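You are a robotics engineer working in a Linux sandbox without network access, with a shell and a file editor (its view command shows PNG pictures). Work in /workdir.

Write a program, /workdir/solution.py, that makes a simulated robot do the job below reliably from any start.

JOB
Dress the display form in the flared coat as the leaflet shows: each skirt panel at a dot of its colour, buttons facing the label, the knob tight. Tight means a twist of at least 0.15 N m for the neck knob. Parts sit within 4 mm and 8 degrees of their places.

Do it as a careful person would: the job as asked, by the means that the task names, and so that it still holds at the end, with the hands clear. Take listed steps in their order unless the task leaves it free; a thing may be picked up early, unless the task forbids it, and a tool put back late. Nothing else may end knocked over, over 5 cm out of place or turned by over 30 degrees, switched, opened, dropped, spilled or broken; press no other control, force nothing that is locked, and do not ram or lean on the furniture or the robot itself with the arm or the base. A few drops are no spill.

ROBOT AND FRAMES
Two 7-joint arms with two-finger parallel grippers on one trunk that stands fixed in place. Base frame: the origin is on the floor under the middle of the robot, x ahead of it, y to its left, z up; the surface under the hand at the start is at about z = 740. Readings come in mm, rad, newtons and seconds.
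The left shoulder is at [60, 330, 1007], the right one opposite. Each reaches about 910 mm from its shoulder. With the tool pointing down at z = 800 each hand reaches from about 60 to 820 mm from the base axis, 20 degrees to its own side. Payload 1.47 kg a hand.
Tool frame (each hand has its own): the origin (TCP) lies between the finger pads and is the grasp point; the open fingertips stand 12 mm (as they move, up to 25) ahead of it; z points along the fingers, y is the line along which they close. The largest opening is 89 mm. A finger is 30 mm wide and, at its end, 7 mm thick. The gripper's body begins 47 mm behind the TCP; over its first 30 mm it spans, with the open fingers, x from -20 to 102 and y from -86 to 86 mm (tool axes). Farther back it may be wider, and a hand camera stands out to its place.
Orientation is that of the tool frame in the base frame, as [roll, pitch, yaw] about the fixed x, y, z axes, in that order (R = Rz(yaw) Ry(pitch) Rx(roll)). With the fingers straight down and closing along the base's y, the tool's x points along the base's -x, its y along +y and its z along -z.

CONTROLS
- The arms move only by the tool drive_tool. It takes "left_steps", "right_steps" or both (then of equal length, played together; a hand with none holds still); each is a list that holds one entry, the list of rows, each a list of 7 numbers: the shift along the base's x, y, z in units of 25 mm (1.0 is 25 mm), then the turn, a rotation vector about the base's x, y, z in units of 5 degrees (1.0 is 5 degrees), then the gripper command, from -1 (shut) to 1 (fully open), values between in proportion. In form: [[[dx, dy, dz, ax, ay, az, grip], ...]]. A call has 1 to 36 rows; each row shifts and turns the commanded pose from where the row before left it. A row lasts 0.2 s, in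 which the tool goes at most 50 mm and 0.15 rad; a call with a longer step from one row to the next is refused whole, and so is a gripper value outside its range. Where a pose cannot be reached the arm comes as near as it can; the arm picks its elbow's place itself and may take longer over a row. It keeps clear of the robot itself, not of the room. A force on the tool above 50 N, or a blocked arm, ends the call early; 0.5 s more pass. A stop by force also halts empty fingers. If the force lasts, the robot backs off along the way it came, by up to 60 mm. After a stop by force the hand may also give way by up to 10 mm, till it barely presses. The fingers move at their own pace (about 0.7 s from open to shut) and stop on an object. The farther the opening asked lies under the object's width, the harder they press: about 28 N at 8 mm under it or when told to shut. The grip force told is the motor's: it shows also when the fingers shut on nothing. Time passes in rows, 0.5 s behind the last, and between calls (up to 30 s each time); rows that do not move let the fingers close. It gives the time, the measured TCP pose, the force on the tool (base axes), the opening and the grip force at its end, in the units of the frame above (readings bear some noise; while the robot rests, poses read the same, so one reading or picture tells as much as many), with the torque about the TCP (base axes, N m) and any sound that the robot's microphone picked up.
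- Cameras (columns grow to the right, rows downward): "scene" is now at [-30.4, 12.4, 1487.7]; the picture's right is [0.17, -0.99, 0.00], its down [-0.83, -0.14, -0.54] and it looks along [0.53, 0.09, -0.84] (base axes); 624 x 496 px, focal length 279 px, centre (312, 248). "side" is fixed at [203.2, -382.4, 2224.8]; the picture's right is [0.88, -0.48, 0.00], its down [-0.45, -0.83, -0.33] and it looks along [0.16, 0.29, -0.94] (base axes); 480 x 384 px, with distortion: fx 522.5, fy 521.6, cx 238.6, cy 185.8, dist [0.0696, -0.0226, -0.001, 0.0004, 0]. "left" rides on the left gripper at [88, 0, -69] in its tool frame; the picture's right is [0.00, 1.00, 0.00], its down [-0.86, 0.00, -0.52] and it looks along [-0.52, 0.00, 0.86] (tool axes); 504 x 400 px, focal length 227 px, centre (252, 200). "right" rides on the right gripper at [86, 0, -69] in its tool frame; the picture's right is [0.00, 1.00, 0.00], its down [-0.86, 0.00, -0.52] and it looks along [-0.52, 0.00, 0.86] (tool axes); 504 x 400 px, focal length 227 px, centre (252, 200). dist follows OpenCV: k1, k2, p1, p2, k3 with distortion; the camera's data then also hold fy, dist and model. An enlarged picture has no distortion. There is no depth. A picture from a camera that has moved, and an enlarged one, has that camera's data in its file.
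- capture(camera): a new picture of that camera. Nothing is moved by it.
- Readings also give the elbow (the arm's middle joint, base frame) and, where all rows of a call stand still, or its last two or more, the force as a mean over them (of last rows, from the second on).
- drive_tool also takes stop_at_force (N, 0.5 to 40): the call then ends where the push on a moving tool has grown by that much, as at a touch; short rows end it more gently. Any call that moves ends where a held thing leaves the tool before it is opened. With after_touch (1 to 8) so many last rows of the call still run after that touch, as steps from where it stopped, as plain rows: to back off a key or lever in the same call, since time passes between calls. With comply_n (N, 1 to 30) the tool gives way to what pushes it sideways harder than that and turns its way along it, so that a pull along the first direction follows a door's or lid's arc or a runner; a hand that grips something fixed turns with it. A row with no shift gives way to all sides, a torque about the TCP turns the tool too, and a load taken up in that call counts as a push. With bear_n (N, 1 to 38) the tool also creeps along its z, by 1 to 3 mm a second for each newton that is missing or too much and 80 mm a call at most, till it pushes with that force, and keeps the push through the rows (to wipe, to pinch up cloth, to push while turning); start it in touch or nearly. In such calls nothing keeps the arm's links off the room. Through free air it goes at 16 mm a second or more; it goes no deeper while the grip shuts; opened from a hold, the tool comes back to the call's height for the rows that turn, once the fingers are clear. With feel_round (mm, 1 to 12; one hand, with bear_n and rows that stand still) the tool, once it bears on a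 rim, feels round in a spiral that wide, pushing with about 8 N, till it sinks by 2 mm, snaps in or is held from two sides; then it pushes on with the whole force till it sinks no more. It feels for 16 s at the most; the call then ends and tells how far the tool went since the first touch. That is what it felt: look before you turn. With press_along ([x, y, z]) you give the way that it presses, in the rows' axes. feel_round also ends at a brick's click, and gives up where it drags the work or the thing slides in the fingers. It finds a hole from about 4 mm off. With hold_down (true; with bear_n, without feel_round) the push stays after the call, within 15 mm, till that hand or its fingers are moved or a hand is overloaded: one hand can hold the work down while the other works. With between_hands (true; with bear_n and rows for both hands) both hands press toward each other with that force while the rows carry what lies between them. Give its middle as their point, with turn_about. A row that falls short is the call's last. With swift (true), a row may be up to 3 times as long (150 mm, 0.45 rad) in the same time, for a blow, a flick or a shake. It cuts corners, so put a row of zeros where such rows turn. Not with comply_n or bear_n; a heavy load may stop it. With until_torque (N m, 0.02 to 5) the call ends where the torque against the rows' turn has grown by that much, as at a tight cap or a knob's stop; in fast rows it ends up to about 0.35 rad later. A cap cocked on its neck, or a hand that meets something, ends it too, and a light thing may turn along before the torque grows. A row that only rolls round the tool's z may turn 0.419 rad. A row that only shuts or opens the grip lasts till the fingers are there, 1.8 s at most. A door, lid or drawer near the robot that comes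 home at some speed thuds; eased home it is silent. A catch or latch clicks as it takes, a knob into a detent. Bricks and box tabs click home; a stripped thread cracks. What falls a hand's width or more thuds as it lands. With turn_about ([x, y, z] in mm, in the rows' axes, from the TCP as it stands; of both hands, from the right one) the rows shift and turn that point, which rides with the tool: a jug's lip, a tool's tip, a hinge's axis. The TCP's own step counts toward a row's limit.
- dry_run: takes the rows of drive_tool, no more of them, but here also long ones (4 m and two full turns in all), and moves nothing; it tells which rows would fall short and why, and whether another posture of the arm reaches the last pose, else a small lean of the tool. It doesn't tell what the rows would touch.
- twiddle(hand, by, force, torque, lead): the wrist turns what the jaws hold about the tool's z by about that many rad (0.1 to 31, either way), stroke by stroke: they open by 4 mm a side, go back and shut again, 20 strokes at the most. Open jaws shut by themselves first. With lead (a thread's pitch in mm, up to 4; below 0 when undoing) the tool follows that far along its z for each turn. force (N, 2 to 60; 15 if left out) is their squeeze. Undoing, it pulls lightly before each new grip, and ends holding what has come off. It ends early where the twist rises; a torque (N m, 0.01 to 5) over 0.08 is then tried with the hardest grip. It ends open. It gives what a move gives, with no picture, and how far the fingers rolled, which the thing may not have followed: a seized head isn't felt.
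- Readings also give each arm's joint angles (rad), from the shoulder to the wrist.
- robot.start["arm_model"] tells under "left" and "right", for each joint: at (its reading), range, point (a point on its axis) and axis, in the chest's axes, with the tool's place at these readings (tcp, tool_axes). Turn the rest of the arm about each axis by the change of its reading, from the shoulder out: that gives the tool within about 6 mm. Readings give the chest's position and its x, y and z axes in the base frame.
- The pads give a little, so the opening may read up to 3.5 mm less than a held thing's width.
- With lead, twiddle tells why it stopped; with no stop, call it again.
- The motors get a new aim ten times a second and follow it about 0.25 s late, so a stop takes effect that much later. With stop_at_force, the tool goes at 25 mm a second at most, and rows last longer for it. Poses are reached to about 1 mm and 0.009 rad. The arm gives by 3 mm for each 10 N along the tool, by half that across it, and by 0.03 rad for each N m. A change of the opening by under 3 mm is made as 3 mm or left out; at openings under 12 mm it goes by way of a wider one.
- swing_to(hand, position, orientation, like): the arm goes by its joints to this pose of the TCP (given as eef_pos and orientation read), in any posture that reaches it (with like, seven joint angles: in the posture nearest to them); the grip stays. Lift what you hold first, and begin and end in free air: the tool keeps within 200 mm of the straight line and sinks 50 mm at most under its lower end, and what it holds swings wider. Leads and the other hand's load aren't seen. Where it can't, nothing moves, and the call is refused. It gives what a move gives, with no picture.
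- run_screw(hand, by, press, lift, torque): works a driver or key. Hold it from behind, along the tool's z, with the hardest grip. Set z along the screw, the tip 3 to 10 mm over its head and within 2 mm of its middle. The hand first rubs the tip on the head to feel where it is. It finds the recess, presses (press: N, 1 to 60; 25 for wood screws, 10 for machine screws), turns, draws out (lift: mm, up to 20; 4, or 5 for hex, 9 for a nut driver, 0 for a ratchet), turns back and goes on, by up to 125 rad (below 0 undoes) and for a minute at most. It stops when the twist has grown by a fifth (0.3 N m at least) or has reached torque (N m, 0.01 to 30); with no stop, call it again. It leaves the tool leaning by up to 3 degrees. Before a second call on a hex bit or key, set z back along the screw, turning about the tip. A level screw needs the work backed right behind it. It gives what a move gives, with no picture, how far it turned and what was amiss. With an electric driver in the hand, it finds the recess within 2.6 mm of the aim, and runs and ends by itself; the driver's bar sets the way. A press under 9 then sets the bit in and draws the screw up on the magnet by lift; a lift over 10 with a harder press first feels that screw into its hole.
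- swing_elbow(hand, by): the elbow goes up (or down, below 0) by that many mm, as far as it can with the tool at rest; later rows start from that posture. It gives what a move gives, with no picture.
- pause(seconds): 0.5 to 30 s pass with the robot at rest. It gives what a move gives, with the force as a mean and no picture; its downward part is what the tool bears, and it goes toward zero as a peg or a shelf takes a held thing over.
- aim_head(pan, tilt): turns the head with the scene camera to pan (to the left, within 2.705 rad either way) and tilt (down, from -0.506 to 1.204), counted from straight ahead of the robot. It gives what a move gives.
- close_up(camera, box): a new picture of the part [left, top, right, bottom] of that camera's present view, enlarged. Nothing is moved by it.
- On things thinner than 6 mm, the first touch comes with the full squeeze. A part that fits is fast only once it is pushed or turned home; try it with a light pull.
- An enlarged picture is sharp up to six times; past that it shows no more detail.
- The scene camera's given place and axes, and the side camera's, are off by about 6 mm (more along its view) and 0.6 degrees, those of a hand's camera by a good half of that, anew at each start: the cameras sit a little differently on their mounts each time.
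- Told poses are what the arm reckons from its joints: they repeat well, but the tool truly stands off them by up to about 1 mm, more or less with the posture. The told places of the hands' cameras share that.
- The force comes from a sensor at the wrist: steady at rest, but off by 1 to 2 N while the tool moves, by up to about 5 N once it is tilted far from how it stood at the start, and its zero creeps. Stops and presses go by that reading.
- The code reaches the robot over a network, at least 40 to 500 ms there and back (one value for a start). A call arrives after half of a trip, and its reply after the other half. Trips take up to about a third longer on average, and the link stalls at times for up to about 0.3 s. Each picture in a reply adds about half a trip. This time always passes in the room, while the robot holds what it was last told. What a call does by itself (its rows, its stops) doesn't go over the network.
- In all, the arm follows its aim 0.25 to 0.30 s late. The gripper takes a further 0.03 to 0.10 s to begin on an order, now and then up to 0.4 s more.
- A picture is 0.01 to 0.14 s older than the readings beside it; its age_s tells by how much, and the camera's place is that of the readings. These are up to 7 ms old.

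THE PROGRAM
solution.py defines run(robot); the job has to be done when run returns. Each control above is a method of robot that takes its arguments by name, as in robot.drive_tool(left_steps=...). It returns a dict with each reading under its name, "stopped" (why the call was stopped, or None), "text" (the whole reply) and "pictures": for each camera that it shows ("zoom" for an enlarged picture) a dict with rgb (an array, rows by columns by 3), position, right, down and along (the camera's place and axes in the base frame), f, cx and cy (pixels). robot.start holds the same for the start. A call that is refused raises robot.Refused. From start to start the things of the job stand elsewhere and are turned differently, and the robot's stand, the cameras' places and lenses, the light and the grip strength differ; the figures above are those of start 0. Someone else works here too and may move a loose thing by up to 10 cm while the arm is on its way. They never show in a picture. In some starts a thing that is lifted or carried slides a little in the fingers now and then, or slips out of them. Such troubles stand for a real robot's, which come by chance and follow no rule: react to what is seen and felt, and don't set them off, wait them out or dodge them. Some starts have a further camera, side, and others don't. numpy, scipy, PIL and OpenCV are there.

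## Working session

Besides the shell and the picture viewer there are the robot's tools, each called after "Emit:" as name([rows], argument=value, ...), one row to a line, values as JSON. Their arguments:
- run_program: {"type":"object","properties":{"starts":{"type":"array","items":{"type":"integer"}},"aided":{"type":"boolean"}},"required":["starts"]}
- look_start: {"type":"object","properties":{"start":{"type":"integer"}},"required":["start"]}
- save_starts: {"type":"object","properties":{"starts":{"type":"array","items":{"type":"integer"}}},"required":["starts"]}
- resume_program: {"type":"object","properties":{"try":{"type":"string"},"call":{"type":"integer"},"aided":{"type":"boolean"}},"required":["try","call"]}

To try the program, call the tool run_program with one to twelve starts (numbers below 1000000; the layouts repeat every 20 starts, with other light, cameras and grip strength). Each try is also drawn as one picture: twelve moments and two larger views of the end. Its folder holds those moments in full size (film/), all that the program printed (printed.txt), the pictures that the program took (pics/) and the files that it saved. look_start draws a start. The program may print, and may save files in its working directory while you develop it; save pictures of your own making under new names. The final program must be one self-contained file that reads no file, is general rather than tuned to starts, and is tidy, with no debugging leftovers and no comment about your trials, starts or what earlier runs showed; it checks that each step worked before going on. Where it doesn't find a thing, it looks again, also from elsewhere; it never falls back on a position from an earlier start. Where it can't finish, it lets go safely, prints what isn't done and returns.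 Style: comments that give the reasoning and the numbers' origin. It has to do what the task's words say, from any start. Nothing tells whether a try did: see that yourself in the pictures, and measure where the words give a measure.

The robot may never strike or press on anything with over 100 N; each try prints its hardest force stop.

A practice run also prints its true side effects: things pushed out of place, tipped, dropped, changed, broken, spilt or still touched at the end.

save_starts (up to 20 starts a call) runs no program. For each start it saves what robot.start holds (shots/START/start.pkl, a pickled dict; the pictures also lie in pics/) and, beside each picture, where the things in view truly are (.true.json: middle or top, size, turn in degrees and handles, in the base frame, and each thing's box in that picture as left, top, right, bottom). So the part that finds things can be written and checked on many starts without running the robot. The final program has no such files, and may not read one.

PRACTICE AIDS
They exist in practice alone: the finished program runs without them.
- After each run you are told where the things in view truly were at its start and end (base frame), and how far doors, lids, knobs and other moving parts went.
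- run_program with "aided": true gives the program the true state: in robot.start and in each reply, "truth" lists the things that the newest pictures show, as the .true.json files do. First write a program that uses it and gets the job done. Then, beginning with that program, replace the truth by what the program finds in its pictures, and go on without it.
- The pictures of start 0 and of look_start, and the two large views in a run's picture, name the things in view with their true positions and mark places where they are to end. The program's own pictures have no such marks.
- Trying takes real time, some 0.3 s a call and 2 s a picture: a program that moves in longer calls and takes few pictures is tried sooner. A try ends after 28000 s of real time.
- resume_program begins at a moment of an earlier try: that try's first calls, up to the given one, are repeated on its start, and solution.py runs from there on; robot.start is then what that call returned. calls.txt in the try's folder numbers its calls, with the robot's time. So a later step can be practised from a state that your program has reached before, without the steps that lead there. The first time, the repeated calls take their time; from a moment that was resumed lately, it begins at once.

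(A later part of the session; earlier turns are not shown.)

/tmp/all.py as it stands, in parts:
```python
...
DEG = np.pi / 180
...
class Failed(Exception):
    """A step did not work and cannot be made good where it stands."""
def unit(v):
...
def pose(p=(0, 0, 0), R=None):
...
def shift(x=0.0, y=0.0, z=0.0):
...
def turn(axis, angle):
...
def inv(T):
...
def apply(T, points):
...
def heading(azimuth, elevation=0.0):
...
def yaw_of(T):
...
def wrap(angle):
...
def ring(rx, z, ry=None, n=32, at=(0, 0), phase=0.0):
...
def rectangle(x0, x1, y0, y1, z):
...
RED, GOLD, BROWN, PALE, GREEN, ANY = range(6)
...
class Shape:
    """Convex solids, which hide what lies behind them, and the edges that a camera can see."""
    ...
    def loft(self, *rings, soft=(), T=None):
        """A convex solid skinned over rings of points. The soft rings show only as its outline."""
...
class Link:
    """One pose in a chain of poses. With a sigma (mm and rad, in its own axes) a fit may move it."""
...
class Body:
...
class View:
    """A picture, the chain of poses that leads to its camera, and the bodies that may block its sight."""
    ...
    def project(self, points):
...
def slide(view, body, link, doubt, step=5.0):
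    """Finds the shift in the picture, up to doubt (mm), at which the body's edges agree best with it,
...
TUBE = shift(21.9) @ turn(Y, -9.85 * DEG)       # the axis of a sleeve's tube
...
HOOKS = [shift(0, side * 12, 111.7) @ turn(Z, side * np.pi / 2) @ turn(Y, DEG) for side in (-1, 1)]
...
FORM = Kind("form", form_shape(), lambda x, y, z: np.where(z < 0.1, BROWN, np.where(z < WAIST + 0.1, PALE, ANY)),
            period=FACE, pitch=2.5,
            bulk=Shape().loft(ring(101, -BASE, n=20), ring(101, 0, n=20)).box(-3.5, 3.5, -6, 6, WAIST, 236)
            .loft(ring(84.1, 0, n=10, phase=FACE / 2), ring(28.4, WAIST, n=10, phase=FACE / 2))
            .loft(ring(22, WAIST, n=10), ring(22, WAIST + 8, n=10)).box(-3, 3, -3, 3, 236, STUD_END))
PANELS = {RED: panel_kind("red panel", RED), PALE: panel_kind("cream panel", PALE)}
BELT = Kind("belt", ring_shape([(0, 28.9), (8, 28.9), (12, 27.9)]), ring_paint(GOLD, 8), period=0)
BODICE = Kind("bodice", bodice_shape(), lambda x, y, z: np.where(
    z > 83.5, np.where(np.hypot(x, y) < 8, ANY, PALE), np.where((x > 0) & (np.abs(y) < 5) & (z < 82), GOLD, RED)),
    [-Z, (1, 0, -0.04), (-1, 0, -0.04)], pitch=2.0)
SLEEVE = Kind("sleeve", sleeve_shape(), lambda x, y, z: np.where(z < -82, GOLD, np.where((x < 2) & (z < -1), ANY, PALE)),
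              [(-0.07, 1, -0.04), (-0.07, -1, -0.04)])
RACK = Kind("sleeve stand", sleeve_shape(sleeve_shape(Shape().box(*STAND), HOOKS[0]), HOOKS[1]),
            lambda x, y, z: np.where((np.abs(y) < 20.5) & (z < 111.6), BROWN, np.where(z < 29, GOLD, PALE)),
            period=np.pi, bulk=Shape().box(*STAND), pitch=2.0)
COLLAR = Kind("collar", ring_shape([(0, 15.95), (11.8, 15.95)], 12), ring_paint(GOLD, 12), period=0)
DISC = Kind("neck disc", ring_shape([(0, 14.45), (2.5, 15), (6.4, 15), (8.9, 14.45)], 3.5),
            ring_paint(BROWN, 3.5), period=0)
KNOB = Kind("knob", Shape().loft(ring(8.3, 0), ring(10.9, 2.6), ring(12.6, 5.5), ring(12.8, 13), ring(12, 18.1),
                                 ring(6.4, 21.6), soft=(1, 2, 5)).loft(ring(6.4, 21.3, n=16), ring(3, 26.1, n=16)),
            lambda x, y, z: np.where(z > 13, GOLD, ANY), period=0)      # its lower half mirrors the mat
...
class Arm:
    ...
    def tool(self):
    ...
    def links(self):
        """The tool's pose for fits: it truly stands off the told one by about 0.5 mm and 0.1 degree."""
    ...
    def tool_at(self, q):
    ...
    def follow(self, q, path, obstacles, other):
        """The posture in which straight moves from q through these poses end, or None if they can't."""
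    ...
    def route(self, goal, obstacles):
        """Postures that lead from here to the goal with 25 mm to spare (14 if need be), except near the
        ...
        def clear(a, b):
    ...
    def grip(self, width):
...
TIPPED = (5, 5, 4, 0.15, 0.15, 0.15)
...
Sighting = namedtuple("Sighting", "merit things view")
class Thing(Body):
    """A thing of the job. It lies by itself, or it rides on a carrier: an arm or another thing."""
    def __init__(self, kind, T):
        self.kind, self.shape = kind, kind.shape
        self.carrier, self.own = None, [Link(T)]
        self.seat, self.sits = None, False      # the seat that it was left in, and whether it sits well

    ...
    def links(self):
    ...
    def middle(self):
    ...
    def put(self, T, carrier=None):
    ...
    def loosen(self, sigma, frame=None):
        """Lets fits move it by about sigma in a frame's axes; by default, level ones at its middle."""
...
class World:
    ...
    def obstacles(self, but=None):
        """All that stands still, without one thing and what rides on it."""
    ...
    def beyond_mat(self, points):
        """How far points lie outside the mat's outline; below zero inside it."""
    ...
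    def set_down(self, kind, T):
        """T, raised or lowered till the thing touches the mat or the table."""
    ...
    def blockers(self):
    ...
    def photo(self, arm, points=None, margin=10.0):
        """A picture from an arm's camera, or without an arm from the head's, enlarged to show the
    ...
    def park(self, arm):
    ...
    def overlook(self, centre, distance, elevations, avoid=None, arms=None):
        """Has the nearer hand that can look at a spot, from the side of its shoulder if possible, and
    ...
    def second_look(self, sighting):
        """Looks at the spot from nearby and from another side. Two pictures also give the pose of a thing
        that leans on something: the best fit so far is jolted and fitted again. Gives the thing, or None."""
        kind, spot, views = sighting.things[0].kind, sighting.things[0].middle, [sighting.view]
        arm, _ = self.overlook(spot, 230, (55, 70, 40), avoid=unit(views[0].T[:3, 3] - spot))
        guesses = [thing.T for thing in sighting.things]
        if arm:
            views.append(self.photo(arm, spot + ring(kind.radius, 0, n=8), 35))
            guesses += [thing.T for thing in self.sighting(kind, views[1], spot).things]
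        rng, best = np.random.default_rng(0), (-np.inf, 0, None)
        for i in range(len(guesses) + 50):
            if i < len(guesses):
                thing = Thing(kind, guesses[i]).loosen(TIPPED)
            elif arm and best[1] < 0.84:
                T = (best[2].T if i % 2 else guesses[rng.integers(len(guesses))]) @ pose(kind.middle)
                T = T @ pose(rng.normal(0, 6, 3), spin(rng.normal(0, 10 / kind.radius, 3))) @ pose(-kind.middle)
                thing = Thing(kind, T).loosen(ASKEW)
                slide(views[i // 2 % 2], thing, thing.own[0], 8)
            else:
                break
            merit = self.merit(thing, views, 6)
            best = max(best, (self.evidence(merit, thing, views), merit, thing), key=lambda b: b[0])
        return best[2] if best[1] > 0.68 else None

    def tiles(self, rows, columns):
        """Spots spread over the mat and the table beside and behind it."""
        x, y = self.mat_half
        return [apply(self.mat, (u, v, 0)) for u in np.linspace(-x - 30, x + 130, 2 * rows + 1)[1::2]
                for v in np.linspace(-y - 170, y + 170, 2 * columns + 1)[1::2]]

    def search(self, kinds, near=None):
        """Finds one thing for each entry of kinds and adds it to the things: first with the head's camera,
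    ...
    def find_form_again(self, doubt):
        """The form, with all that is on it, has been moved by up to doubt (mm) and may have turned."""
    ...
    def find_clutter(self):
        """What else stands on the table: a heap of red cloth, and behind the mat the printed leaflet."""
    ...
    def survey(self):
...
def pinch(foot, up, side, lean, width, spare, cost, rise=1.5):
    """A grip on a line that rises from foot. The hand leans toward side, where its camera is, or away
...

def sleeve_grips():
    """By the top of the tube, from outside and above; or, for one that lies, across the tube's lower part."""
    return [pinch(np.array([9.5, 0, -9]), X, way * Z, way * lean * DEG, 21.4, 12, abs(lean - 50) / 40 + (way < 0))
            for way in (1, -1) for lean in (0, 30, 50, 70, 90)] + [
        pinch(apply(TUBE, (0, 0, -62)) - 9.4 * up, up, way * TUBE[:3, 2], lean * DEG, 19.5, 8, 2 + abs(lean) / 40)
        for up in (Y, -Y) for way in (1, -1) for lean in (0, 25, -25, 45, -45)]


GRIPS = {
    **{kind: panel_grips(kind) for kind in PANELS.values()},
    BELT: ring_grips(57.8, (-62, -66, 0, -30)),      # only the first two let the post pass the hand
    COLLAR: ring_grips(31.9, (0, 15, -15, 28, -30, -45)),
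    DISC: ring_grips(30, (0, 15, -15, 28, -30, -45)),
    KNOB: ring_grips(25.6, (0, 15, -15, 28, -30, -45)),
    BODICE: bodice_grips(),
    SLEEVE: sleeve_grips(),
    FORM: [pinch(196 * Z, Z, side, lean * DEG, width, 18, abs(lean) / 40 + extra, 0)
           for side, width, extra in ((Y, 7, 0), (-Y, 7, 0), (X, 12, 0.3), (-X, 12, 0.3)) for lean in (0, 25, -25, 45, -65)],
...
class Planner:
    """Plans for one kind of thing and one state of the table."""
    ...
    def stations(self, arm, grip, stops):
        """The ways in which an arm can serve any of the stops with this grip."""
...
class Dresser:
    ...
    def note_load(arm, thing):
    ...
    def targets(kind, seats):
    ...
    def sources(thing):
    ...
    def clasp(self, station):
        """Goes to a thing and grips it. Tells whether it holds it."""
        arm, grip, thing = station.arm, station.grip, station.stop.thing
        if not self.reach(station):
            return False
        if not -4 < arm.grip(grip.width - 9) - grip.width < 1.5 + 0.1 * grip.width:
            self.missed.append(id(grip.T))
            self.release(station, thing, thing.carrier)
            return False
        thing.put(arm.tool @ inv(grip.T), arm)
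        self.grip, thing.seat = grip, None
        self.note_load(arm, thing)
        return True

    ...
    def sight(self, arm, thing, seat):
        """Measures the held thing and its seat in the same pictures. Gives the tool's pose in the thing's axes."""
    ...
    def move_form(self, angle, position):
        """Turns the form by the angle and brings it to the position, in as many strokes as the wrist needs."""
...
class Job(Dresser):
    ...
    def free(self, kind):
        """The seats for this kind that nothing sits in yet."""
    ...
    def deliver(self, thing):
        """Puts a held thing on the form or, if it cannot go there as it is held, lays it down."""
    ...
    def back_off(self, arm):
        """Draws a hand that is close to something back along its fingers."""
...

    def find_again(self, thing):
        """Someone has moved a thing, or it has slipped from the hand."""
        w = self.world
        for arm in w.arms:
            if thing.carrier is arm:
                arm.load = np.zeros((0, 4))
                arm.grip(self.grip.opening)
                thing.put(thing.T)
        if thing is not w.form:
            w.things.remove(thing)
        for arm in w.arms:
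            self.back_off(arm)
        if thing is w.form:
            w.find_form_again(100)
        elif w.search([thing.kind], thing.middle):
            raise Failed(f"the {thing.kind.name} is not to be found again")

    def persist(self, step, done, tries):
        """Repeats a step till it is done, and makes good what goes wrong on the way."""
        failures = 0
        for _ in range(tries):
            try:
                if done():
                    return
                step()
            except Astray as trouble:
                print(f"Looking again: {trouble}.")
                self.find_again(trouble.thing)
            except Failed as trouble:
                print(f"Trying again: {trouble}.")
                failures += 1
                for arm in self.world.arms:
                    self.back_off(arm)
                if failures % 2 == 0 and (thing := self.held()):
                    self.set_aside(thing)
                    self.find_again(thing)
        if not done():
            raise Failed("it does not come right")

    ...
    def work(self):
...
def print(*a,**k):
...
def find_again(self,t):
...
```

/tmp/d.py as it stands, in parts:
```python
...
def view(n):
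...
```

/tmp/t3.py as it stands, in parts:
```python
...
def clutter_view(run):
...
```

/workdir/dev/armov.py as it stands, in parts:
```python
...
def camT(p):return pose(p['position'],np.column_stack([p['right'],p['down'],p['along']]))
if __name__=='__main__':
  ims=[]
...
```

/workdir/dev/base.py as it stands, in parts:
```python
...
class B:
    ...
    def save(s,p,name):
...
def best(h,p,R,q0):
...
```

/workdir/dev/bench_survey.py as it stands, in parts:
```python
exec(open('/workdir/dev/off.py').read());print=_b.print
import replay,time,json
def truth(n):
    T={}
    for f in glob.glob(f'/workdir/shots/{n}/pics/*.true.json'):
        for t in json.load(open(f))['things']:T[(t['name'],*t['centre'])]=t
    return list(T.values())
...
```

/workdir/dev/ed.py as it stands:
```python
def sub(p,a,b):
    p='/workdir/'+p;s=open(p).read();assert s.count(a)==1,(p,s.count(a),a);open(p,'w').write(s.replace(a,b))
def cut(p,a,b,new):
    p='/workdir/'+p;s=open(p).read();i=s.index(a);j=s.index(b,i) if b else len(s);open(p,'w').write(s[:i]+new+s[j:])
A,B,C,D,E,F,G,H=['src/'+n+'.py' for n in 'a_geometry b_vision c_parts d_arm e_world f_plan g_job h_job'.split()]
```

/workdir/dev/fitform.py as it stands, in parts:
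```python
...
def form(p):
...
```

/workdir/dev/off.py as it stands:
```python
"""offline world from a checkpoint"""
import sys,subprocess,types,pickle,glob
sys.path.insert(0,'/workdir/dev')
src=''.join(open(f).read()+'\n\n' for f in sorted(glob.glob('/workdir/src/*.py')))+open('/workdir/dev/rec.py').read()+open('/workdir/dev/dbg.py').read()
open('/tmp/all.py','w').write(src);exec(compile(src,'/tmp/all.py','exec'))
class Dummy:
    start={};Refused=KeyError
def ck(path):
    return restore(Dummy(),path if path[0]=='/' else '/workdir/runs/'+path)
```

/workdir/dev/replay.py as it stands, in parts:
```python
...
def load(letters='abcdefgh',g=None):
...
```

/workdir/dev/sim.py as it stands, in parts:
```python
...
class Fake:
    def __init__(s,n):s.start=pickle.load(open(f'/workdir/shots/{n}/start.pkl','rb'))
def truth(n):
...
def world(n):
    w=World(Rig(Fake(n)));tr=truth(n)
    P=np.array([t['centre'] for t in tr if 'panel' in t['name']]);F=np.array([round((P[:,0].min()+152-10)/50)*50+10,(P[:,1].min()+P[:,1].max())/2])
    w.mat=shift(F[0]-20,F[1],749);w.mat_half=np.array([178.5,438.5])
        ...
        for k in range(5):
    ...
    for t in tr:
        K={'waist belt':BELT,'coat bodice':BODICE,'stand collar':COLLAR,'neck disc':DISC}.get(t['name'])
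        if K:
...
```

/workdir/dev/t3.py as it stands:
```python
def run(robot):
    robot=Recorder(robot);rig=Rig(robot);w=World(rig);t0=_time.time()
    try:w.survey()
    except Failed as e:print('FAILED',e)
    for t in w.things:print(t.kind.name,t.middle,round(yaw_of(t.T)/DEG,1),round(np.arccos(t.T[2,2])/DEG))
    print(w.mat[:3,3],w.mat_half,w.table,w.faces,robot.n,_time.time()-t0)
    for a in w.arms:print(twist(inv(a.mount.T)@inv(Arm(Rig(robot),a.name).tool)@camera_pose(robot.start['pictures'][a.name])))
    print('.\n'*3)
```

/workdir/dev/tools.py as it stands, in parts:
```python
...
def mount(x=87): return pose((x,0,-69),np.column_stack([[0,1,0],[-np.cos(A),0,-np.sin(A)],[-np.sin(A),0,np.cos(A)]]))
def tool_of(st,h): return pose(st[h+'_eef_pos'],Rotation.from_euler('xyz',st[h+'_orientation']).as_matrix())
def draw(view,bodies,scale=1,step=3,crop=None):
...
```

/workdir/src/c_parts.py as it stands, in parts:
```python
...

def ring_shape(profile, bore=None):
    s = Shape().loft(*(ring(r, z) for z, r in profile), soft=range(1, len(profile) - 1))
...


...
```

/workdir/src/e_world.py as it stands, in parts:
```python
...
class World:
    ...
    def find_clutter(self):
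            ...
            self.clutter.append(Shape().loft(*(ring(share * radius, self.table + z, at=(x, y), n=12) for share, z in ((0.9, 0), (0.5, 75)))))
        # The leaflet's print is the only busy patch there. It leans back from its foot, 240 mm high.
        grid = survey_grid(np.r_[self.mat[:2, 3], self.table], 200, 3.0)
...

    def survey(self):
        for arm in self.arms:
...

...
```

View /tmp/m.png

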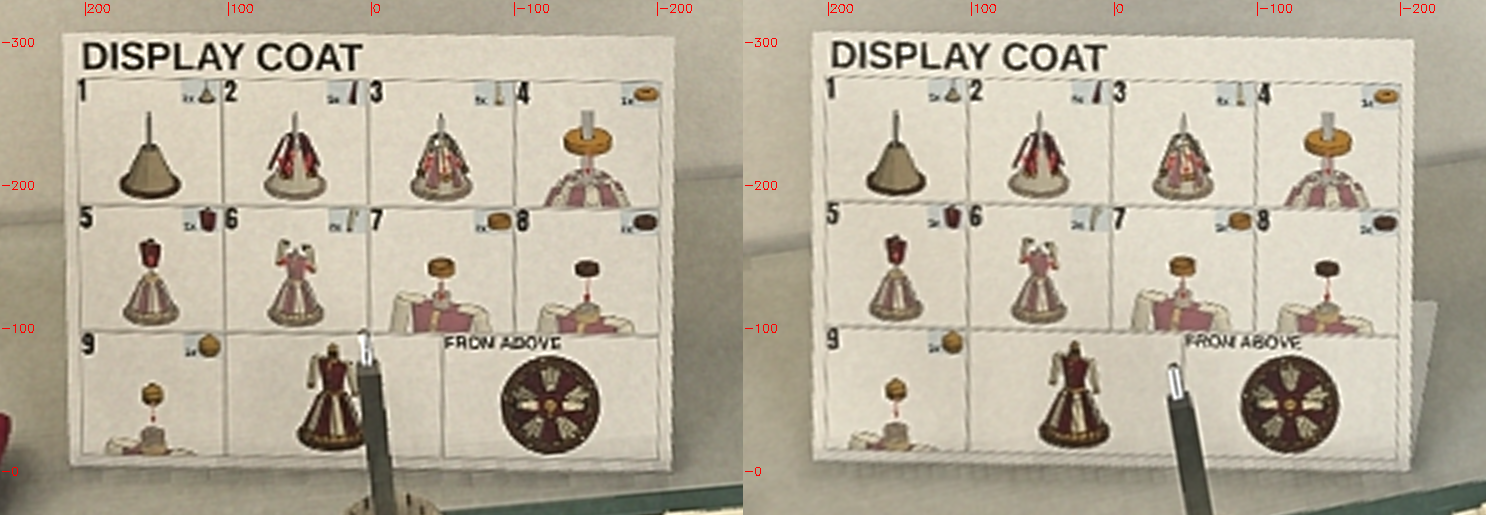

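```bash
cd /workdir; python3 - <<'E'
exec(open('/workdir/dev/ed.py').read())
sub(C,'''def ring_shape(profile''','''def leaflet_shape():
    """An A3 card that leans back on a foot, printed with a grid of 4 x 3 pictures."""
    lean = turn(Y, 32 * DEG)
    s = Shape().box(0, 2, -210, 210, 3, 300, T=lean)
    lines = [[(0, -200, z), (0, 200, z)] for z in (9, 96, 183, 270)] + [[(0, y, 96), (0, y, 270)] for y in range(-200, 201, 100)]
    for line in lines:
        s.line(apply(lean, line), -lean[:3, 0], False)
    return s


def ring_shape(profile''')
cut(E,"        # The leaflet's print is the only","    def survey(self)",'''        tries = []
        for y in range(-200, 201, 80):
            for yaw in range(-24, 25, 8):
                link = Link(self.mat @ shift(self.mat_half[0] + 65, y, -MAT_THICKNESS) @ turn(Z, yaw * DEG), (30, 30, 1, 0.002, 0.02, 0.1))
                card = Body(leaflet_shape(), link)
                slide(view, card, link, 55)
                link.prior = link.T = pose((*link.T[:2, 3] + (self.table - link.T[2, 3]) * sight[:2] / sight[2], self.table), link.T[:3, :3])
                tries.append((fit([(view, card)], 14, free=[link])[0][0], card.T))
        share, T = max(tries, key=lambda t: t[0])
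        # If it is not to be made out, all of the strip behind the mat is avoided.
        half, T = (214, T) if share > 0.6 else (400, self.mat @ shift(self.mat_half[0], 0, -MAT_THICKNESS))
        self.clutter.append(Shape().loft(rectangle(-8, 260, -half, half, 0), rectangle(150, 260, -half, half, 260), T=T))

''')
sub(E,"        tries = []\n        for y in range(-200","        tries, sight = [], apply(self.mat, (self.mat_half[0] + 140, 0, 120)) - view.T[:3, 3]\n        for y in range(-200")
E
cat > /tmp/t4.py <<'E'
__name__='x';exec(open('/tmp/t3.py').read())
_fit=fit;S=[]
def fit(*a,**k):
    r=_fit(*a,**k);S.append((round(r[0][0],2),*a[0][0][1].T[:2,3].round(),round(yaw_of(a[0][0][1].T)/DEG)));return r
ims=[]
for run in sys.argv[1:]:
    d,pic=clutter_view(run);w=d.world;w.park=lambda a:None
    for a in w.arms:d.rig.now[a.name+'_joint angles']=Arm.REST;T=a.tool_at(Arm.REST);d.rig.now[a.name+'_eef_pos']=T[:3,3]
    v=View(pic,[Link(w.scene_camera.T,(1.5,.002))],w.blockers(),w.casts['scene']);w.photo=lambda *a:v
    S.clear();t0=time.time();w.find_clutter();print(run,round(time.time()-t0),[tuple(map(float,s)) for s in sorted(S)[::-1][:4]],(np.array(max(S)[1:3])-w.mat[:2,3]).round())
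    im=pic['rgb'].copy()
    for c in w.clutter:
        for r in c.hoops[0]:cv2.polylines(im,[np.int32(v.project(r))],True,(0,255,255),1)
    ims.append(cv2.resize(im[:300],None,fx=.64,fy=.64,interpolation=cv2.INTER_AREA))
while len(ims)%4:ims.append(ims[0]*0)
Image.fromarray(np.vstack([np.hstack(ims[i:i+4]) for i in range(0,len(ims),4)])).save('/tmp/m.png')
E
cd /tmp; python3 /tmp/t4.py 026_start69 026_start95 026_start81 026_start63 025_start68 025_start74 024_start57 024_start45
```

```text
026_start69 5 [(0.85, 827.0, 87.0, -8.0), (0.85, 827.0, 87.0, -8.0), (0.85, 826.0, 88.0, -9.0), (0.84, 827.0, 87.0, -8.0)] [238.  28.]
026_start95 5 [(0.84, 804.0, 135.0, -15.0), (0.84, 804.0, 135.0, -15.0), (0.84, 803.0, 135.0, -15.0), (0.83, 802.0, 135.0, -16.0)] [264.  75.]
026_start81 4 [(0.85, 878.0, 131.0, -6.0), (0.85, 878.0, 131.0, -6.0), (0.84, 878.0, 130.0, -5.0), (0.8, 876.0, 129.0, -4.0)] [238. -29.]
026_start63 4 [(0.89, 859.0, -39.0, 9.0), (0.86, 864.0, -36.0, 7.0), (0.86, 864.0, -36.0, 7.0), (0.85, 864.0, -36.0, 7.0)] [270. -99.]
025_start68 5 [(0.89, 697.0, -65.0, 12.0), (0.85, 701.0, -61.0, 10.0), (0.85, 701.0, -61.0, 10.0), (0.59, 697.0, -75.0, 16.0)] [257. -25.]
025_start74 5 [(0.84, 819.0, 22.0, 1.0), (0.84, 819.0, 22.0, 1.0), (0.83, 818.0, 22.0, 0.0), (0.76, 813.0, 20.0, 2.0)] [279.  12.]
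024_start57 4 [(0.97, 909.0, -178.0, 7.0), (0.97, 909.0, -178.0, 7.0), (0.68, 888.0, -11.0, 7.0), (0.67, 897.0, -104.0, 9.0)] [ 270. -188.]
024_start45 5 [(0.92, 768.0, 61.0, 16.0), (0.89, 769.0, 62.0, 16.0), (0.85, 768.0, 61.0, 16.0), (0.84, 772.0, 65.0, 14.0)] [279.   1.]
```

View /tmp/m.png

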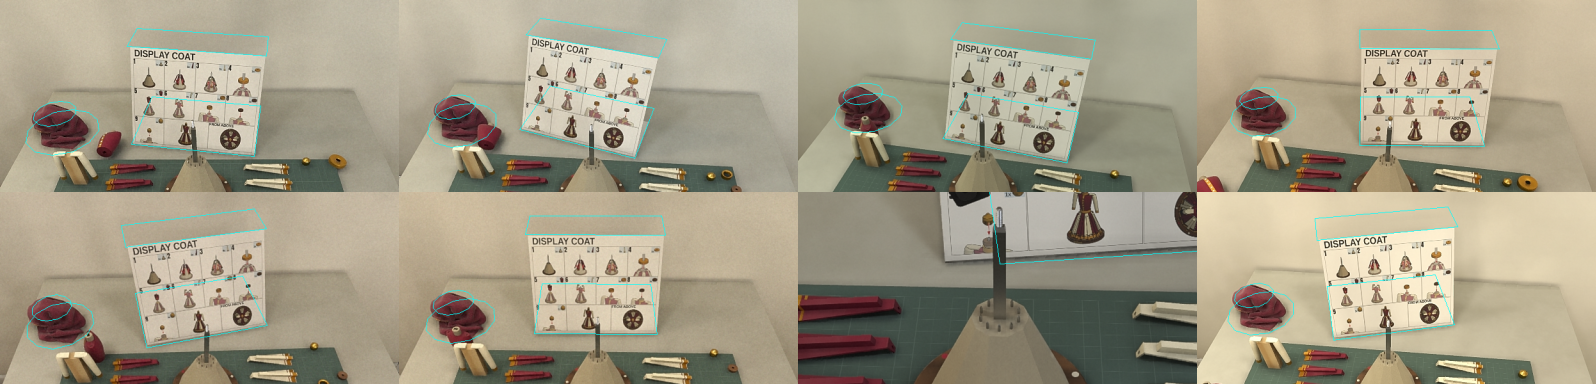

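```bash
cd /workdir; python3 - <<'E'
exec(open('/workdir/dev/ed.py').read())
cut(E,"        tries, sight = [], apply(self.mat","        self.clutter.append(Shape().loft(rectangle(-8",'''        tries, shape = [], leaflet_shape()
        for y in range(-240, 241, 80):
            for yaw in range(-24, 25, 8):
                guess = self.mat @ shift(self.mat_half[0] + 80, y, -MAT_THICKNESS) @ turn(Z, yaw * DEG)
                card = Body(shape, Link(guess, (60, 60, 0.5, 0.002, 0.02, 0.1)))
                slide(view, card, card.links[0], 55)
                share, count = fit([(view, card)], 14, free=card.links)[0]
                tries.append(((share - 0.5) * count, share, card.T))
        _, share, T = max(tries, key=lambda t: t[0])
        # If it is not to be made out, all of the strip behind the mat is avoided.
        half, T = (214, T) if share > 0.6 else (400, self.mat @ shift(self.mat_half[0], 0, -MAT_THICKNESS))
''')
E
cd /tmp; python3 /tmp/t4.py 026_start69 026_start95 026_start81 026_start63 025_start68 024_start45
cat > /tmp/t5.py <<'E'
exec(open('/tmp/pl.py').read())
d=ck('026_start81/ck0509.pkl');w=d.world
t=[t for t in w.of(SLEEVE) if not t.sits][0];P=Planner(w,SLEEVE);src=d.sources(t);tg=d.targets(SLEEVE,d.free(SLEEVE))
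print(t.T[:3,3],tg[0].T[:3,3],[ (k.kind.name,k.middle.round()) for k in w.things if k.kind in(BODICE,RACK)])
for i,g in enumerate(GRIPS[SLEEVE]):
    print(i,round(g.cost,1),(t.T@g.T)[:3,2].round(2),[[round(s.cost,1) for s in P.stations(a,g,x)] for a in w.arms for x in(src,tg)])
E
python3 /tmp/t5.py | sed 's/np.float64//g' | head -14
```

```text
026_start69 5 [(0.86, 830.0, 87.0, -8.0), (0.86, 830.0, 87.0, -8.0), (0.84, 829.0, 87.0, -9.0), (0.82, 823.0, 87.0, -7.0)] [241.  28.]
026_start95 5 [(0.87, 807.0, 134.0, -15.0), (0.86, 807.0, 134.0, -16.0), (0.85, 807.0, 134.0, -15.0), (0.59, 779.0, 35.0, -15.0)] [267.  74.]
026_start81 5 [(0.88, 882.0, 130.0, -5.0), (0.88, 882.0, 130.0, -5.0), (0.88, 882.0, 130.0, -5.0), (0.84, 879.0, 128.0, -4.0)] [242. -30.]
026_start63 5 [(0.86, 867.0, -36.0, 7.0), (0.86, 867.0, -36.0, 7.0), (0.85, 867.0, -36.0, 7.0), (0.83, 861.0, -39.0, 9.0)] [278. -96.]
025_start68 5 [(0.83, 704.0, -61.0, 10.0), (0.83, 703.0, -61.0, 10.0), (0.76, 697.0, -64.0, 11.0), (0.75, 697.0, -63.0, 11.0)] [264. -21.]
024_start45 5 [(0.87, 771.0, 61.0, 16.0), (0.85, 774.0, 66.0, 14.0), (0.82, 770.0, 61.0, 16.0), (0.82, 769.0, 60.0, 17.0)] [282.   1.]
[719.97 536.35 860.69] [659.92 128.27 986.55] [('sleeve stand', array([720., 524., 807.])), ('bodice', array([660., 158., 954.]))]
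0 1.2 [-0.   -1.    0.02] [[], [], [], [(0.0), (0.0), (0.0)]]
1 0.5 [-0.   -0.87 -0.49] [[], [], [], [(0.0), (0.0), (0.0)]]
2 0.0 [-0.   -0.66 -0.75] [[], [], [], [(0.0), (0.0), (0.1)]]
3 0.5 [-0.   -0.36 -0.93] [[], [], [], []]
4 1.0 [-0.   -0.02 -1.  ] [[], [(0.0), (0.0), (0.0)], [], []]
5 2.2 [-0.   -1.    0.02] [[], [], [], [(0.0), (0.0), (0.1)]]
6 1.5 [-0.   -0.87 -0.49] [[], [], [], [(0.0), (0.0), (0.1)]]
7 1.0 [-0.   -0.66 -0.75] [[], [], [], [(0.0), (0.0), (0.1)]]
8 1.5 [-0.   -0.36 -0.93] [[], [], [], []]
9 2.0 [-0.   -0.02 -1.  ] [[], [(0.0), (0.0), (0.0)], [], []]
10 2.0 [ 1. -0. -0.] [[], [], [], []]
11 2.6 [ 0.91  0.06 -0.42] [[], [], [], []]
12 2.6 [ 0.91 -0.07  0.41] [[], [], [], []]
```

```bash
cd /tmp; cat > /tmp/t5.py <<'E'
exec(open('/tmp/pl.py').read())
d=ck('026_start81/ck0483.pkl');w=d.world
P=Planner(w,SLEEVE);seats=d.free(SLEEVE);tg=[d.targets(SLEEVE,[s]) for s in seats];src=[d.sources(t) for t in w.of(SLEEVE)]
print([x[0].T[:3,3].round() for x in src+tg])
for phi in (30,40,50,60,70):
  for z0 in (-25,-45,-65):
    for depth in (5.5,8):
      out=[]
      for sg in (1,-1):
        for way,lean in [(1,0),(1,25),(1,45),(1,60),(-1,0),(-1,-25),(-1,-45)]:
            up=TUBE[:3,:3]@heading(sg*phi*DEG)
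            g=pinch(apply(TUBE,(0,0,z0))-depth*up,up,way*TUBE[:3,2],lean*DEG,np.interp(z0,(-84,-4),(17.9,21.5)),8,2)
            a=w.arms[0];s=P.stations(a,g,src[0])
            if s:
                r=[P.stations(a,g,x) for x in tg]
                out.append(f"{sg*way*0+sg:+d}/{way}/{lean}:{min(k.cost for k in s):.1f}>"+','.join(f'{min(k.cost for k in x):.1f}' if x else '-' for x in r))
      print(phi,z0,depth,*out)
E
python3 /tmp/t5.py
```

```text
[array([720., 512., 861.]), array([720., 536., 861.]), array([661., 128., 986.]), array([662., 188., 986.])]
30 -25 5.5 -1/1/0:1.7>0.1,- -1/1/25:0.0>0.0,- -1/1/45:0.0>0.0,- -1/1/60:0.0>0.0,- -1/-1/-25:0.0>0.0,- -1/-1/-45:0.0>0.0,-
30 -25 8 -1/1/0:2.0>0.1,- -1/1/25:0.0>0.0,- -1/1/45:0.0>0.0,- -1/1/60:0.0>0.0,- -1/-1/-25:0.0>0.0,- -1/-1/-45:0.0>0.0,-
30 -45 5.5 -1/1/25:0.0>0.0,- -1/1/45:0.0>0.0,- -1/1/60:0.0>0.0,- -1/-1/-25:0.0>0.0,- -1/-1/-45:0.0>0.0,-
30 -45 8 -1/1/25:0.1>0.0,- -1/1/45:0.0>0.0,- -1/1/60:0.0>0.0,- -1/-1/-25:0.1>0.0,- -1/-1/-45:0.0>0.0,-
30 -65 5.5 -1/1/25:0.0>0.0,- -1/1/45:0.0>0.0,- -1/1/60:0.0>0.0,- -1/-1/-45:0.0>0.0,-
30 -65 8 -1/1/25:0.0>0.0,- -1/1/45:0.0>0.0,- -1/1/60:0.0>0.0,- -1/-1/-45:0.0>0.0,-
40 -25 5.5 -1/1/0:0.8>0.0,- -1/1/25:0.0>0.0,- -1/1/45:0.0>0.0,- -1/1/60:0.0>0.0,- -1/-1/-25:0.0>0.0,- -1/-1/-45:0.0>0.0,-
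40 -25 8 -1/1/25:0.5>0.0,- -1/1/45:0.1>0.0,- -1/1/60:0.0>0.0,- -1/-1/-25:0.5>0.0,- -1/-1/-45:0.1>0.0,-
40 -45 5.5 -1/1/0:0.3>0.0,- -1/1/25:0.0>0.0,- -1/1/45:0.0>0.0,- -1/1/60:0.0>0.0,- -1/-1/-25:0.0>0.0,- -1/-1/-45:0.0>0.0,-
40 -45 8 -1/1/0:0.2>0.0,- -1/1/25:0.0>0.0,- -1/1/45:0.0>0.0,- -1/1/60:0.0>0.0,- -1/-1/-25:0.0>0.0,- -1/-1/-45:0.0>0.0,-
40 -65 5.5 -1/1/25:0.0>0.0,- -1/1/45:0.0>0.0,- -1/1/60:0.0>0.0,- -1/-1/-45:0.0>0.0,-
40 -65 8 -1/1/25:0.0>0.0,- -1/1/45:0.0>0.0,- -1/1/60:0.0>0.0,- -1/-1/-45:0.0>0.0,-
50 -25 5.5 -1/1/45:0.5>0.0,- -1/1/60:0.4>0.0,- -1/-1/-45:0.5>0.0,-
50 -25 8
50 -45 5.5 -1/1/0:0.0>0.0,- -1/1/25:0.0>0.0,- -1/1/45:0.0>0.0,- -1/1/60:0.0>0.0,- -1/-1/-25:0.0>0.0,- -1/-1/-45:0.0>0.0,-
50 -45 8 -1/1/25:0.0>0.0,- -1/1/45:0.0>0.0,- -1/1/60:0.0>0.0,- -1/-1/-25:0.0>0.0,- -1/-1/-45:0.0>0.0,-
50 -65 5.5 -1/1/25:0.0>0.0,- -1/1/45:0.0>0.0,- -1/1/60:0.0>0.0,- -1/-1/-45:0.0>0.0,-
50 -65 8 -1/1/25:0.0>0.0,- -1/1/45:0.0>0.0,- -1/1/60:0.0>0.0,- -1/-1/-45:0.0>0.0,-
60 -25 5.5
60 -25 8
60 -45 5.5 -1/1/25:0.0>0.0,- -1/1/45:0.0>0.0,- -1/1/60:0.0>0.0,- -1/-1/-25:0.0>0.0,- -1/-1/-45:0.0>0.0,-
60 -45 8 -1/1/25:0.7>0.0,- -1/1/45:0.2>0.0,- -1/1/60:0.1>0.0,- -1/-1/-25:0.7>0.0,- -1/-1/-45:0.2>0.0,-
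60 -65 5.5 -1/1/25:0.0>0.0,- -1/1/45:0.0>0.0,- -1/1/60:0.0>0.0,- -1/-1/-45:0.0>0.0,-
60 -65 8 -1/1/25:0.0>0.0,- -1/1/45:0.0>0.0,- -1/1/60:0.0>0.0,- -1/-1/-45:0.0>0.0,-
70 -25 5.5
70 -25 8
70 -45 5.5 -1/1/45:0.5>0.0,- -1/1/60:0.8>0.0,- -1/-1/-45:0.5>0.0,-
70 -45 8
70 -65 5.5 -1/1/25:0.0>0.0,- -1/1/45:0.0>0.0,- -1/1/60:0.3>0.0,- -1/-1/-45:0.0>0.0,-
70 -65 8
```

```bash
cd /tmp; sed -i 's/P.stations(a,g,src\[0\])/P.stations(a,g,src[1])/; s/for depth in (5.5,8)/for depth in (7,)/' /tmp/t5.py; python3 /tmp/t5.py
```

```text
[array([720., 512., 861.]), array([720., 536., 861.]), array([661., 128., 986.]), array([662., 188., 986.])]
30 -25 7 +1/1/0:2.6>-,0.0 +1/1/25:0.4>-,0.0 +1/1/45:0.0>-,0.0 +1/1/60:0.0>-,0.0 +1/-1/-25:0.4>-,0.0 +1/-1/-45:0.0>-,0.0
30 -45 7 +1/1/25:0.5>-,0.0 +1/1/45:0.1>-,0.0 +1/1/60:0.0>-,0.0 +1/-1/-25:0.5>-,0.0 +1/-1/-45:0.1>-,0.0
30 -65 7 +1/1/25:0.6>-,0.0 +1/1/45:0.2>-,0.0 +1/1/60:0.1>-,0.0 +1/-1/-45:0.2>-,0.0
40 -25 7 +1/1/25:0.0>-,0.0 +1/1/45:0.0>-,0.0 +1/1/60:0.0>-,0.0 +1/-1/-25:0.0>-,0.0 +1/-1/-45:0.0>-,0.0
40 -45 7 +1/1/0:0.7>-,0.0 +1/1/25:0.1>-,0.0 +1/1/45:0.0>-,0.0 +1/1/60:0.0>-,0.0 +1/-1/-25:0.1>-,0.0 +1/-1/-45:0.0>-,0.0
40 -65 7 +1/1/0:1.4>-,0.0 +1/1/25:0.2>-,0.0 +1/1/45:0.0>-,0.0 +1/1/60:0.0>-,0.0 +1/-1/-45:0.0>-,0.0
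50 -25 7
50 -45 7 +1/1/0:0.8>-,0.0 +1/1/25:0.0>-,0.0 +1/1/45:0.0>-,0.0 +1/1/60:0.0>-,0.0 +1/-1/-25:0.0>-,0.0 +1/-1/-45:0.0>-,0.0
50 -65 7 +1/1/0:1.3>-,0.0 +1/1/25:0.0>-,0.0 +1/1/45:0.0>-,0.0 +1/1/60:0.0>-,0.0 +1/-1/-45:0.0>-,0.0
60 -25 7
60 -45 7 +1/1/25:0.2>-,0.0 +1/1/45:0.0>-,0.0 +1/1/60:0.0>-,0.0 +1/-1/-25:0.2>-,0.0 +1/-1/-45:0.0>-,0.0
60 -65 7 +1/1/25:0.0>-,0.0 +1/1/45:0.0>-,0.0 +1/1/60:0.0>-,0.0 +1/-1/-45:0.0>-,0.0
70 -25 7
70 -45 7
70 -65 7 +1/1/25:0.7>-,0.0 +1/1/45:0.6>-,0.0 +1/-1/-45:0.6>-,0.0
```

```bash
cd /workdir; python3 - <<'E'
exec(open('/workdir/dev/ed.py').read())
cut(F,"def sleeve_grips():","GRIPS = {",'''def sleeve_grips():
    """By the top of the tube, from outside and above; obliquely, where the outside faces away from the
    robot; or, for one that lies, across the tube's lower part."""
    grips, axis = [], TUBE[:3, 2]
    for way in (1, -1):
        grips += [pinch(np.array([9.5, 0, -9]), X, way * Z, way * lean * DEG, 21.4, 12, abs(lean - 50) / 40 + (way < 0))
                  for lean in (0, 30, 50, 70, 90)]
        for side in (1, -1):
            out = TUBE[:3, :3] @ heading(side * 40 * DEG)
            grips += [pinch(apply(TUBE, (0, 0, -35)) - 7.5 * out, out, way * axis, way * lean * DEG, 20.3, 8, 2 - way / 2)
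                      for lean in (25, 45, 60)]
            grips += [pinch(apply(TUBE, (0, -9.4 * side, -62)), side * Y, way * axis, lean * DEG, 19.5, 8, 3 + abs(lean) / 40)
                      for lean in (0, 25, -25, 45, -45)]
    return grips


''')
sub(E,'''    def tiles(self, rows, columns):''','''    def look_at(self, kind, T):
        """Looks for a thing at about the pose T, whatever holds it up there. Gives it, or None."""
        thing = Thing(kind, T).loosen(TIPPED)
        view = self.photo(self.overlook(thing.middle, 300, (55, 70, 40))[0], thing.corners, 35)
        slide(view, thing, thing.own[0], 8)
        merit = self.merit(thing, [view], 4)
        return self.second_look(Sighting(merit, [thing], view)) if merit > 0.35 else None

    def tiles(self, rows, columns):''')
sub(E,"        self.seat, self.sits = None, False ","        self.rested = T                         # where it was before it was taken up\n        self.seat, self.sits = None, False ")
sub(G,"        thing.put(arm.tool @ inv(grip.T), arm)\n        self.grip, thing.seat = grip, None","        self.grip, thing.seat, thing.rested = grip, None, thing.T\n        thing.put(arm.tool @ inv(grip.T), arm)")
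cut(H,"    def find_again(self, thing):","    def persist",'''    def find_again(self, thing):
        """Someone has moved a thing, or it has slipped from the hand, perhaps back to where it came from."""
        w, last = self.world, thing.T
        for arm in w.arms:
            if thing.carrier is arm:
                arm.load, last = np.zeros((0, 4)), thing.rested
                arm.grip(self.grip.opening)
                thing.put(thing.T)
        if thing is not w.form:
            w.things.remove(thing)
        for arm in w.arms:
            self.back_off(arm)
        if thing is w.form:
            w.find_form_again(100)
        elif found := w.look_at(thing.kind, last):
            w.things.append(found)
        elif w.search([thing.kind], thing.middle):
            raise Failed(f"the {thing.kind.name} is not to be found again")

''')
sub(E,"        return best[2] if best[1] > 0.68 else None","        return Thing(kind, best[2].T) if best[1] > 0.68 else None")
E
cat > dev/simall.py <<'E'
"""ideal-robot run of the whole plan on the 20 layouts"""
exec(open('/workdir/dev/off.py').read());print=_b.print
import json,time
class Fake:
    n=0;Refused=KeyError
    def __init__(s,n):s.start=pickle.load(open(f'/workdir/shots/{n}/start.pkl','rb'))
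def truth(n):
    T={}
    for f in glob.glob(f'/workdir/shots/{n}/pics/*.true.json'):
        for t in json.load(open(f))['things']:T[(t['name'],*t['centre'])]=t
    return list(T.values())
def setq(a,q):
    T=a.tool_at(q);now=a.rig.now;now[a.name+'_joint angles']=q;now[a.name+'_eef_pos']=T[:3,3];now[a.name+'_orientation']=Rotation.from_matrix(T[:3,:3]).as_euler('xyz');a.aim=T
def job(n):
    d=Job(Fake(n));w=d.world;tr=truth(n)
    P=np.array([t['centre'] for t in tr if 'panel' in t['name']]);F=np.array([round((P[:,0].min()+152-10)/50)*50+10,(P[:,1].min()+P[:,1].max())/2])
    w.mat=shift(F[0]-20,F[1],749);w.mat_half=np.array([178.5,438.5])
    w.form=Thing(FORM,shift(*F,765)@turn(Z,np.pi));w.things=[w.form];w.faces={RED:range(0,10,2),PALE:range(1,10,2)}
    for c,s in((RED,1),(PALE,-1)):
        for k in range(5):
            K=PANELS[c];R=K.rests[0];dd=-apply(R,(0,0,0))[:2];yaw=s*np.pi/2-np.arctan2(dd[1],dd[0])
            w.things.append(Thing(K,shift(F[0]-152+66*k,F[1]+s*213,749)@turn(Z,yaw)@R))
    rack=Thing(RACK,shift(F[0]+60,F[1]+365,749));rack.shape=RACK.bulk;w.things+=[rack]+[Thing(SLEEVE,rack.T@h) for h in HOOKS]
    for t in tr:
        K={'waist belt':BELT,'coat bodice':BODICE,'stand collar':COLLAR,'neck disc':DISC}.get(t['name'])
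        if K:
            c=t['centre'];T=shift(c[0],c[1],749)@turn(Z,(t['yaw']+(90 if K is BODICE else 0))*DEG)@K.rests[1 if t['tilt']>60 else 0]
            if t['tilt']<60:
                m=apply(T,K.middle);o=unit([w.beyond_mat(m+e)-w.beyond_mat(m) for e in np.eye(3)]);T=pose(m)@turn(np.cross(Z,o),t['tilt']*DEG)@pose(-m)@T
            w.things.append(Thing(K,w.set_down(K,T)))
    w.things.append(Thing(KNOB,w.set_down(KNOB,shift(F[0]+130,F[1]-315,749))))
    w.clutter=[Shape().loft(ring(125,740,at=(F[0]+325,F[1]+500),n=12),ring(70,815,at=(F[0]+325,F[1]+500),n=12)),
        Shape().loft(rectangle(-8,260,-214,214,0),rectangle(150,260,-214,214,260),T=shift(F[0]+225,F[1]+20,740)@turn(Z,-6*DEG))]
    for a in w.arms:setq(a,Arm.REST)
    return d,F
def ideal(d,log):
    w=d.world
    def swing(a,q,what):
        if a.route(q,w.obstacles()) is None:log.append('NOROUTE-'+what)
        setq(a,q)
    def clasp(st):
        t=st.stop.thing;a=st.arm;setq(a.other,Arm.REST);d.rig.now[a.name+'_width']=st.grip.opening;swing(a,st.q_back,'take')
        d.rig.now[a.name+'_width']=st.grip.width;setq(a,st.q_out);d.grip=st.grip;t.seat=None;t.put(a.tool@inv(st.grip.T),a);d.note_load(a,t)
        if t is not w.form:log.append(f'{t.kind.name[:2]}{a.name[0].upper()}{[i for i,h in enumerate(GRIPS[t.kind]) if h.T is st.grip.T][0]}'+('' if d.offers else '*'))
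        return True
    def leave(st,t,T,c=None):
        a=st.arm;t.put(T,c);a.load=np.zeros((0,4));setq(a,st.q_back);d.rig.now[a.name+'_width']=st.grip.opening
    def haul(st):
        T=shift(z=-6)@st.stop.way[-1];log.append(f'turn{wrap(yaw_of(T)-yaw_of(st.stop.T))/DEG:.0f}');a=st.arm;w.form.put(T);a.load=np.zeros((0,4))
        setq(a,a.follow(st.q_out,[st.stop.way[-1]@st.grip.T@st.back],[],Arm.REST));w.park(a)
    def insert(st,t):
        t.put(st.stop.tag.base.T@st.stop.tag.T,st.arm)
        if st.cost>2:log[-1]+=f'({st.cost:.0f})'
        return True
    def lay(st,t):swing(st.arm,st.q_out,'lay');leave(st,t,st.stop.T)
    def screw(st,t):leave(st,t,t.T,w.form);t.sits=True
    def again(t):raise Failed('no plan '+t.kind.name)
    d.clasp=clasp;d.lift=lambda st:0;d.haul=haul;d.insert=insert;d.lay_down=lay;d.screw=screw;d.find_again=again
    d.release=lambda st,t,c=None:leave(st,t,t.T,c);d.inspect=lambda a,t:True;d.check_hold=lambda *a:0;d.views=lambda *a:0;d.review=lambda k:0
    w.survey=lambda:0;w.find_form_again=lambda x:0;d.deliver=types.MethodType(_deliver,d);d.move_form=types.MethodType(_mf,d)
    for a in w.arms:a.swing=(lambda a:lambda q,o:swing(a,q,'swing'))(a)
g0={};exec(compile(''.join(open(f).read()+'\n\n' for f in sorted(glob.glob('/workdir/src/*.py'))),'s','exec'),g0)
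_deliver=types.FunctionType(g0['Job'].deliver.__code__,globals());_mf=types.FunctionType(g0['Job'].move_form.__code__,globals())
if __name__=='__main__':
  for n in map(int,sys.argv[1:]):
    d,F=job(n);log=[];ideal(d,log);t0=time.time()
    try:d.work()
    except Failed as e:log.append('FAILED '+str(e))
    print(n,F,round(time.time()-t0),*log,flush=True)
E
cd /tmp; (python3 /workdir/dev/simall.py 0 1 2 3 4 5 6 7 8 9 > s1.txt 2>&1 &) ; timeout 570 python3 /workdir/dev/simall.py 10 11 12 13 14 15 16 17 18 19 > s2.txt 2>&1; cat s1.txt s2.txt | cut -c1-250
```

```text
0 [510. 110.] 57 reL0 reL1 reL1 reL1 turn144 reL0 turn-144 crR0 crR0 crL0 crR0 crL10 beR0 boL11 slL2 slL2 coR0 neR0 knR0
1 [660. 160.] 50 reL0 reL0 reL0 turn144 reL0 reL0 turn-144 crR0 crL0 crL1 crR1(5) turn-180 crR13* crR0 turn-180 beR0 boL16 slL6 slL4 coR6 neR6 knR2* knL0
2 [560. 110.] 51 reL0 reL0 reL0 turn144 reL0 reL0 turn-144 crR0 crR0 crL0 crR0 turn-72 crR0 turn72 beR0 boL0 slL2 slL3 coL0 neL0 knR0* knL0
3 [610.  60.] 60 reL0 reL0 reL9 turn144 reL0 reL0 turn-144 crR0 crR0 crR0 crL0 turn-72 crR0 turn72 beR0 boL5* boR1 slL2 slL4 coR2 neR2 knR0* knL0
4 [610.  10.] 41 turn0 reL0 reL0 reR1 turn144 reL0 reL0 turn-144 crR0 crR0 crR0 crL1 turn-72 crR0 turn72 beR0 boL1 slL2 slL4 coR0 neR0 knR0
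5 [510.  60.] 53 reL0 reL0 reL0 reL1 turn108 reL0 turn-108 crL0 crR0 crR0 crL2 turn-72 crR0 turn72 beR0 boL0 slL2 slL3 coR0 neR0 knR0
6 [610.  60.] 58 reL0 reL0 reL9 turn144 reL0 reL0 turn-144 crR0 crR0 crR0 crL0 turn-72 crR0 turn72 beR0 boL28* boR1 slL2 slL4 coR2 neR2 knR0* knL0
7 [460.  60.] 40 reL0 reL0 reL0 reR1 reR0 crL0 crL0 crR0 crR1 turn-72 crR0 turn72 beR0 boL0 slL2 slL2 coR2 neR0 knR0
8 [460. -40.] 46 reL0 reL0 reL0 reL2 reR0 crL0 crR0 crR0 crR1 turn-72 crR0 turn72 beR0 boL0 slL2 slL4 coR0 neR0 knR0
10 [560. 160.] 51 reL0 reL0 reL0 reL2 turn144 reL0 turn-144 crL0 crR0 crR1(2) crL0 turn-108 crL0 turn108 beR0 boL0 slL2 slL2 coL0 neR2 knR0* knL0
11 [510. 160.] 61 reL0 reL1 reL1 reL1 turn144 reL0 turn-144 crR0 crL0 crL0 crR1 turn-108 crR0 turn108 beR0 boL0 slL2 slL2 coL0 neL0 knR0* knL0
12 [510. -40.] 47 reL0 reL0 reR0 reR1 reL2 crL0 crR0 crR0 turn-108 crR0 crR1 turn108 beR0 boL0 slL2 slL4 coR0 neR2 knR0
13 [460. -40.] 55 reL0 reR0 reL0 reL0 reL2 crL0 crR0 crR0 crR1 turn-72 crR0 turn72 beR0 boL5* boR0 slL2 slL4 coR6 neR0 knR0
14 [560.  10.] 56 reL0 reL0 reL9 turn144 reL0 reL0 turn-144 crR0 crR0 crR0 crL8 turn-108 crR0 turn108 beR0 boL1 slL2 slL4 coR2 neR0 knR0
Looking again: the bodice has gone astray.
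15 [560.  60.] 36 reL0 reL0 reL1 turn144 reL0 reL0 turn-144 crL0 crR0 crL0 crR0 turn-72 crR0 turn72 beR0 FAILED no plan bodice
16 [610. 110.] 63 reL0 reL0 reL0 turn144 reL0 reL0 turn-144 crR0 crR0 crL0 crL0 turn-108 crR0 turn108 beR0 boL1 slL3 slL4 coR2 neR2 knR0* knL0
Looking again: the sleeve has gone astray.
17 [660.  10.] 34 turn0 reL4 reL0 reR9 turn144 reL0 reL0 turn-144 crR4 crR0 crR0 crL2 turn-72 crR0 turn72 beR0 boL1 slL2 FAILED no plan sleeve
18 [460.  60.] 57 reL0 reL0 reL0 reL0 turn108 reL0 turn-108 crL0 crL0 crR0 crR1 turn-72 crR0 turn72 beR0 boL0 slL2 slL2 coL0 neR0 knR0
19 [560.  10.] 63 reL0 reL0 reL9 turn144 reL0 reL0 turn-144 crR0 crR0 crR0 crL8 turn-108 crR0 turn108 beR0 boL1 slL2 slL4 coR0 neR0 knR0
```

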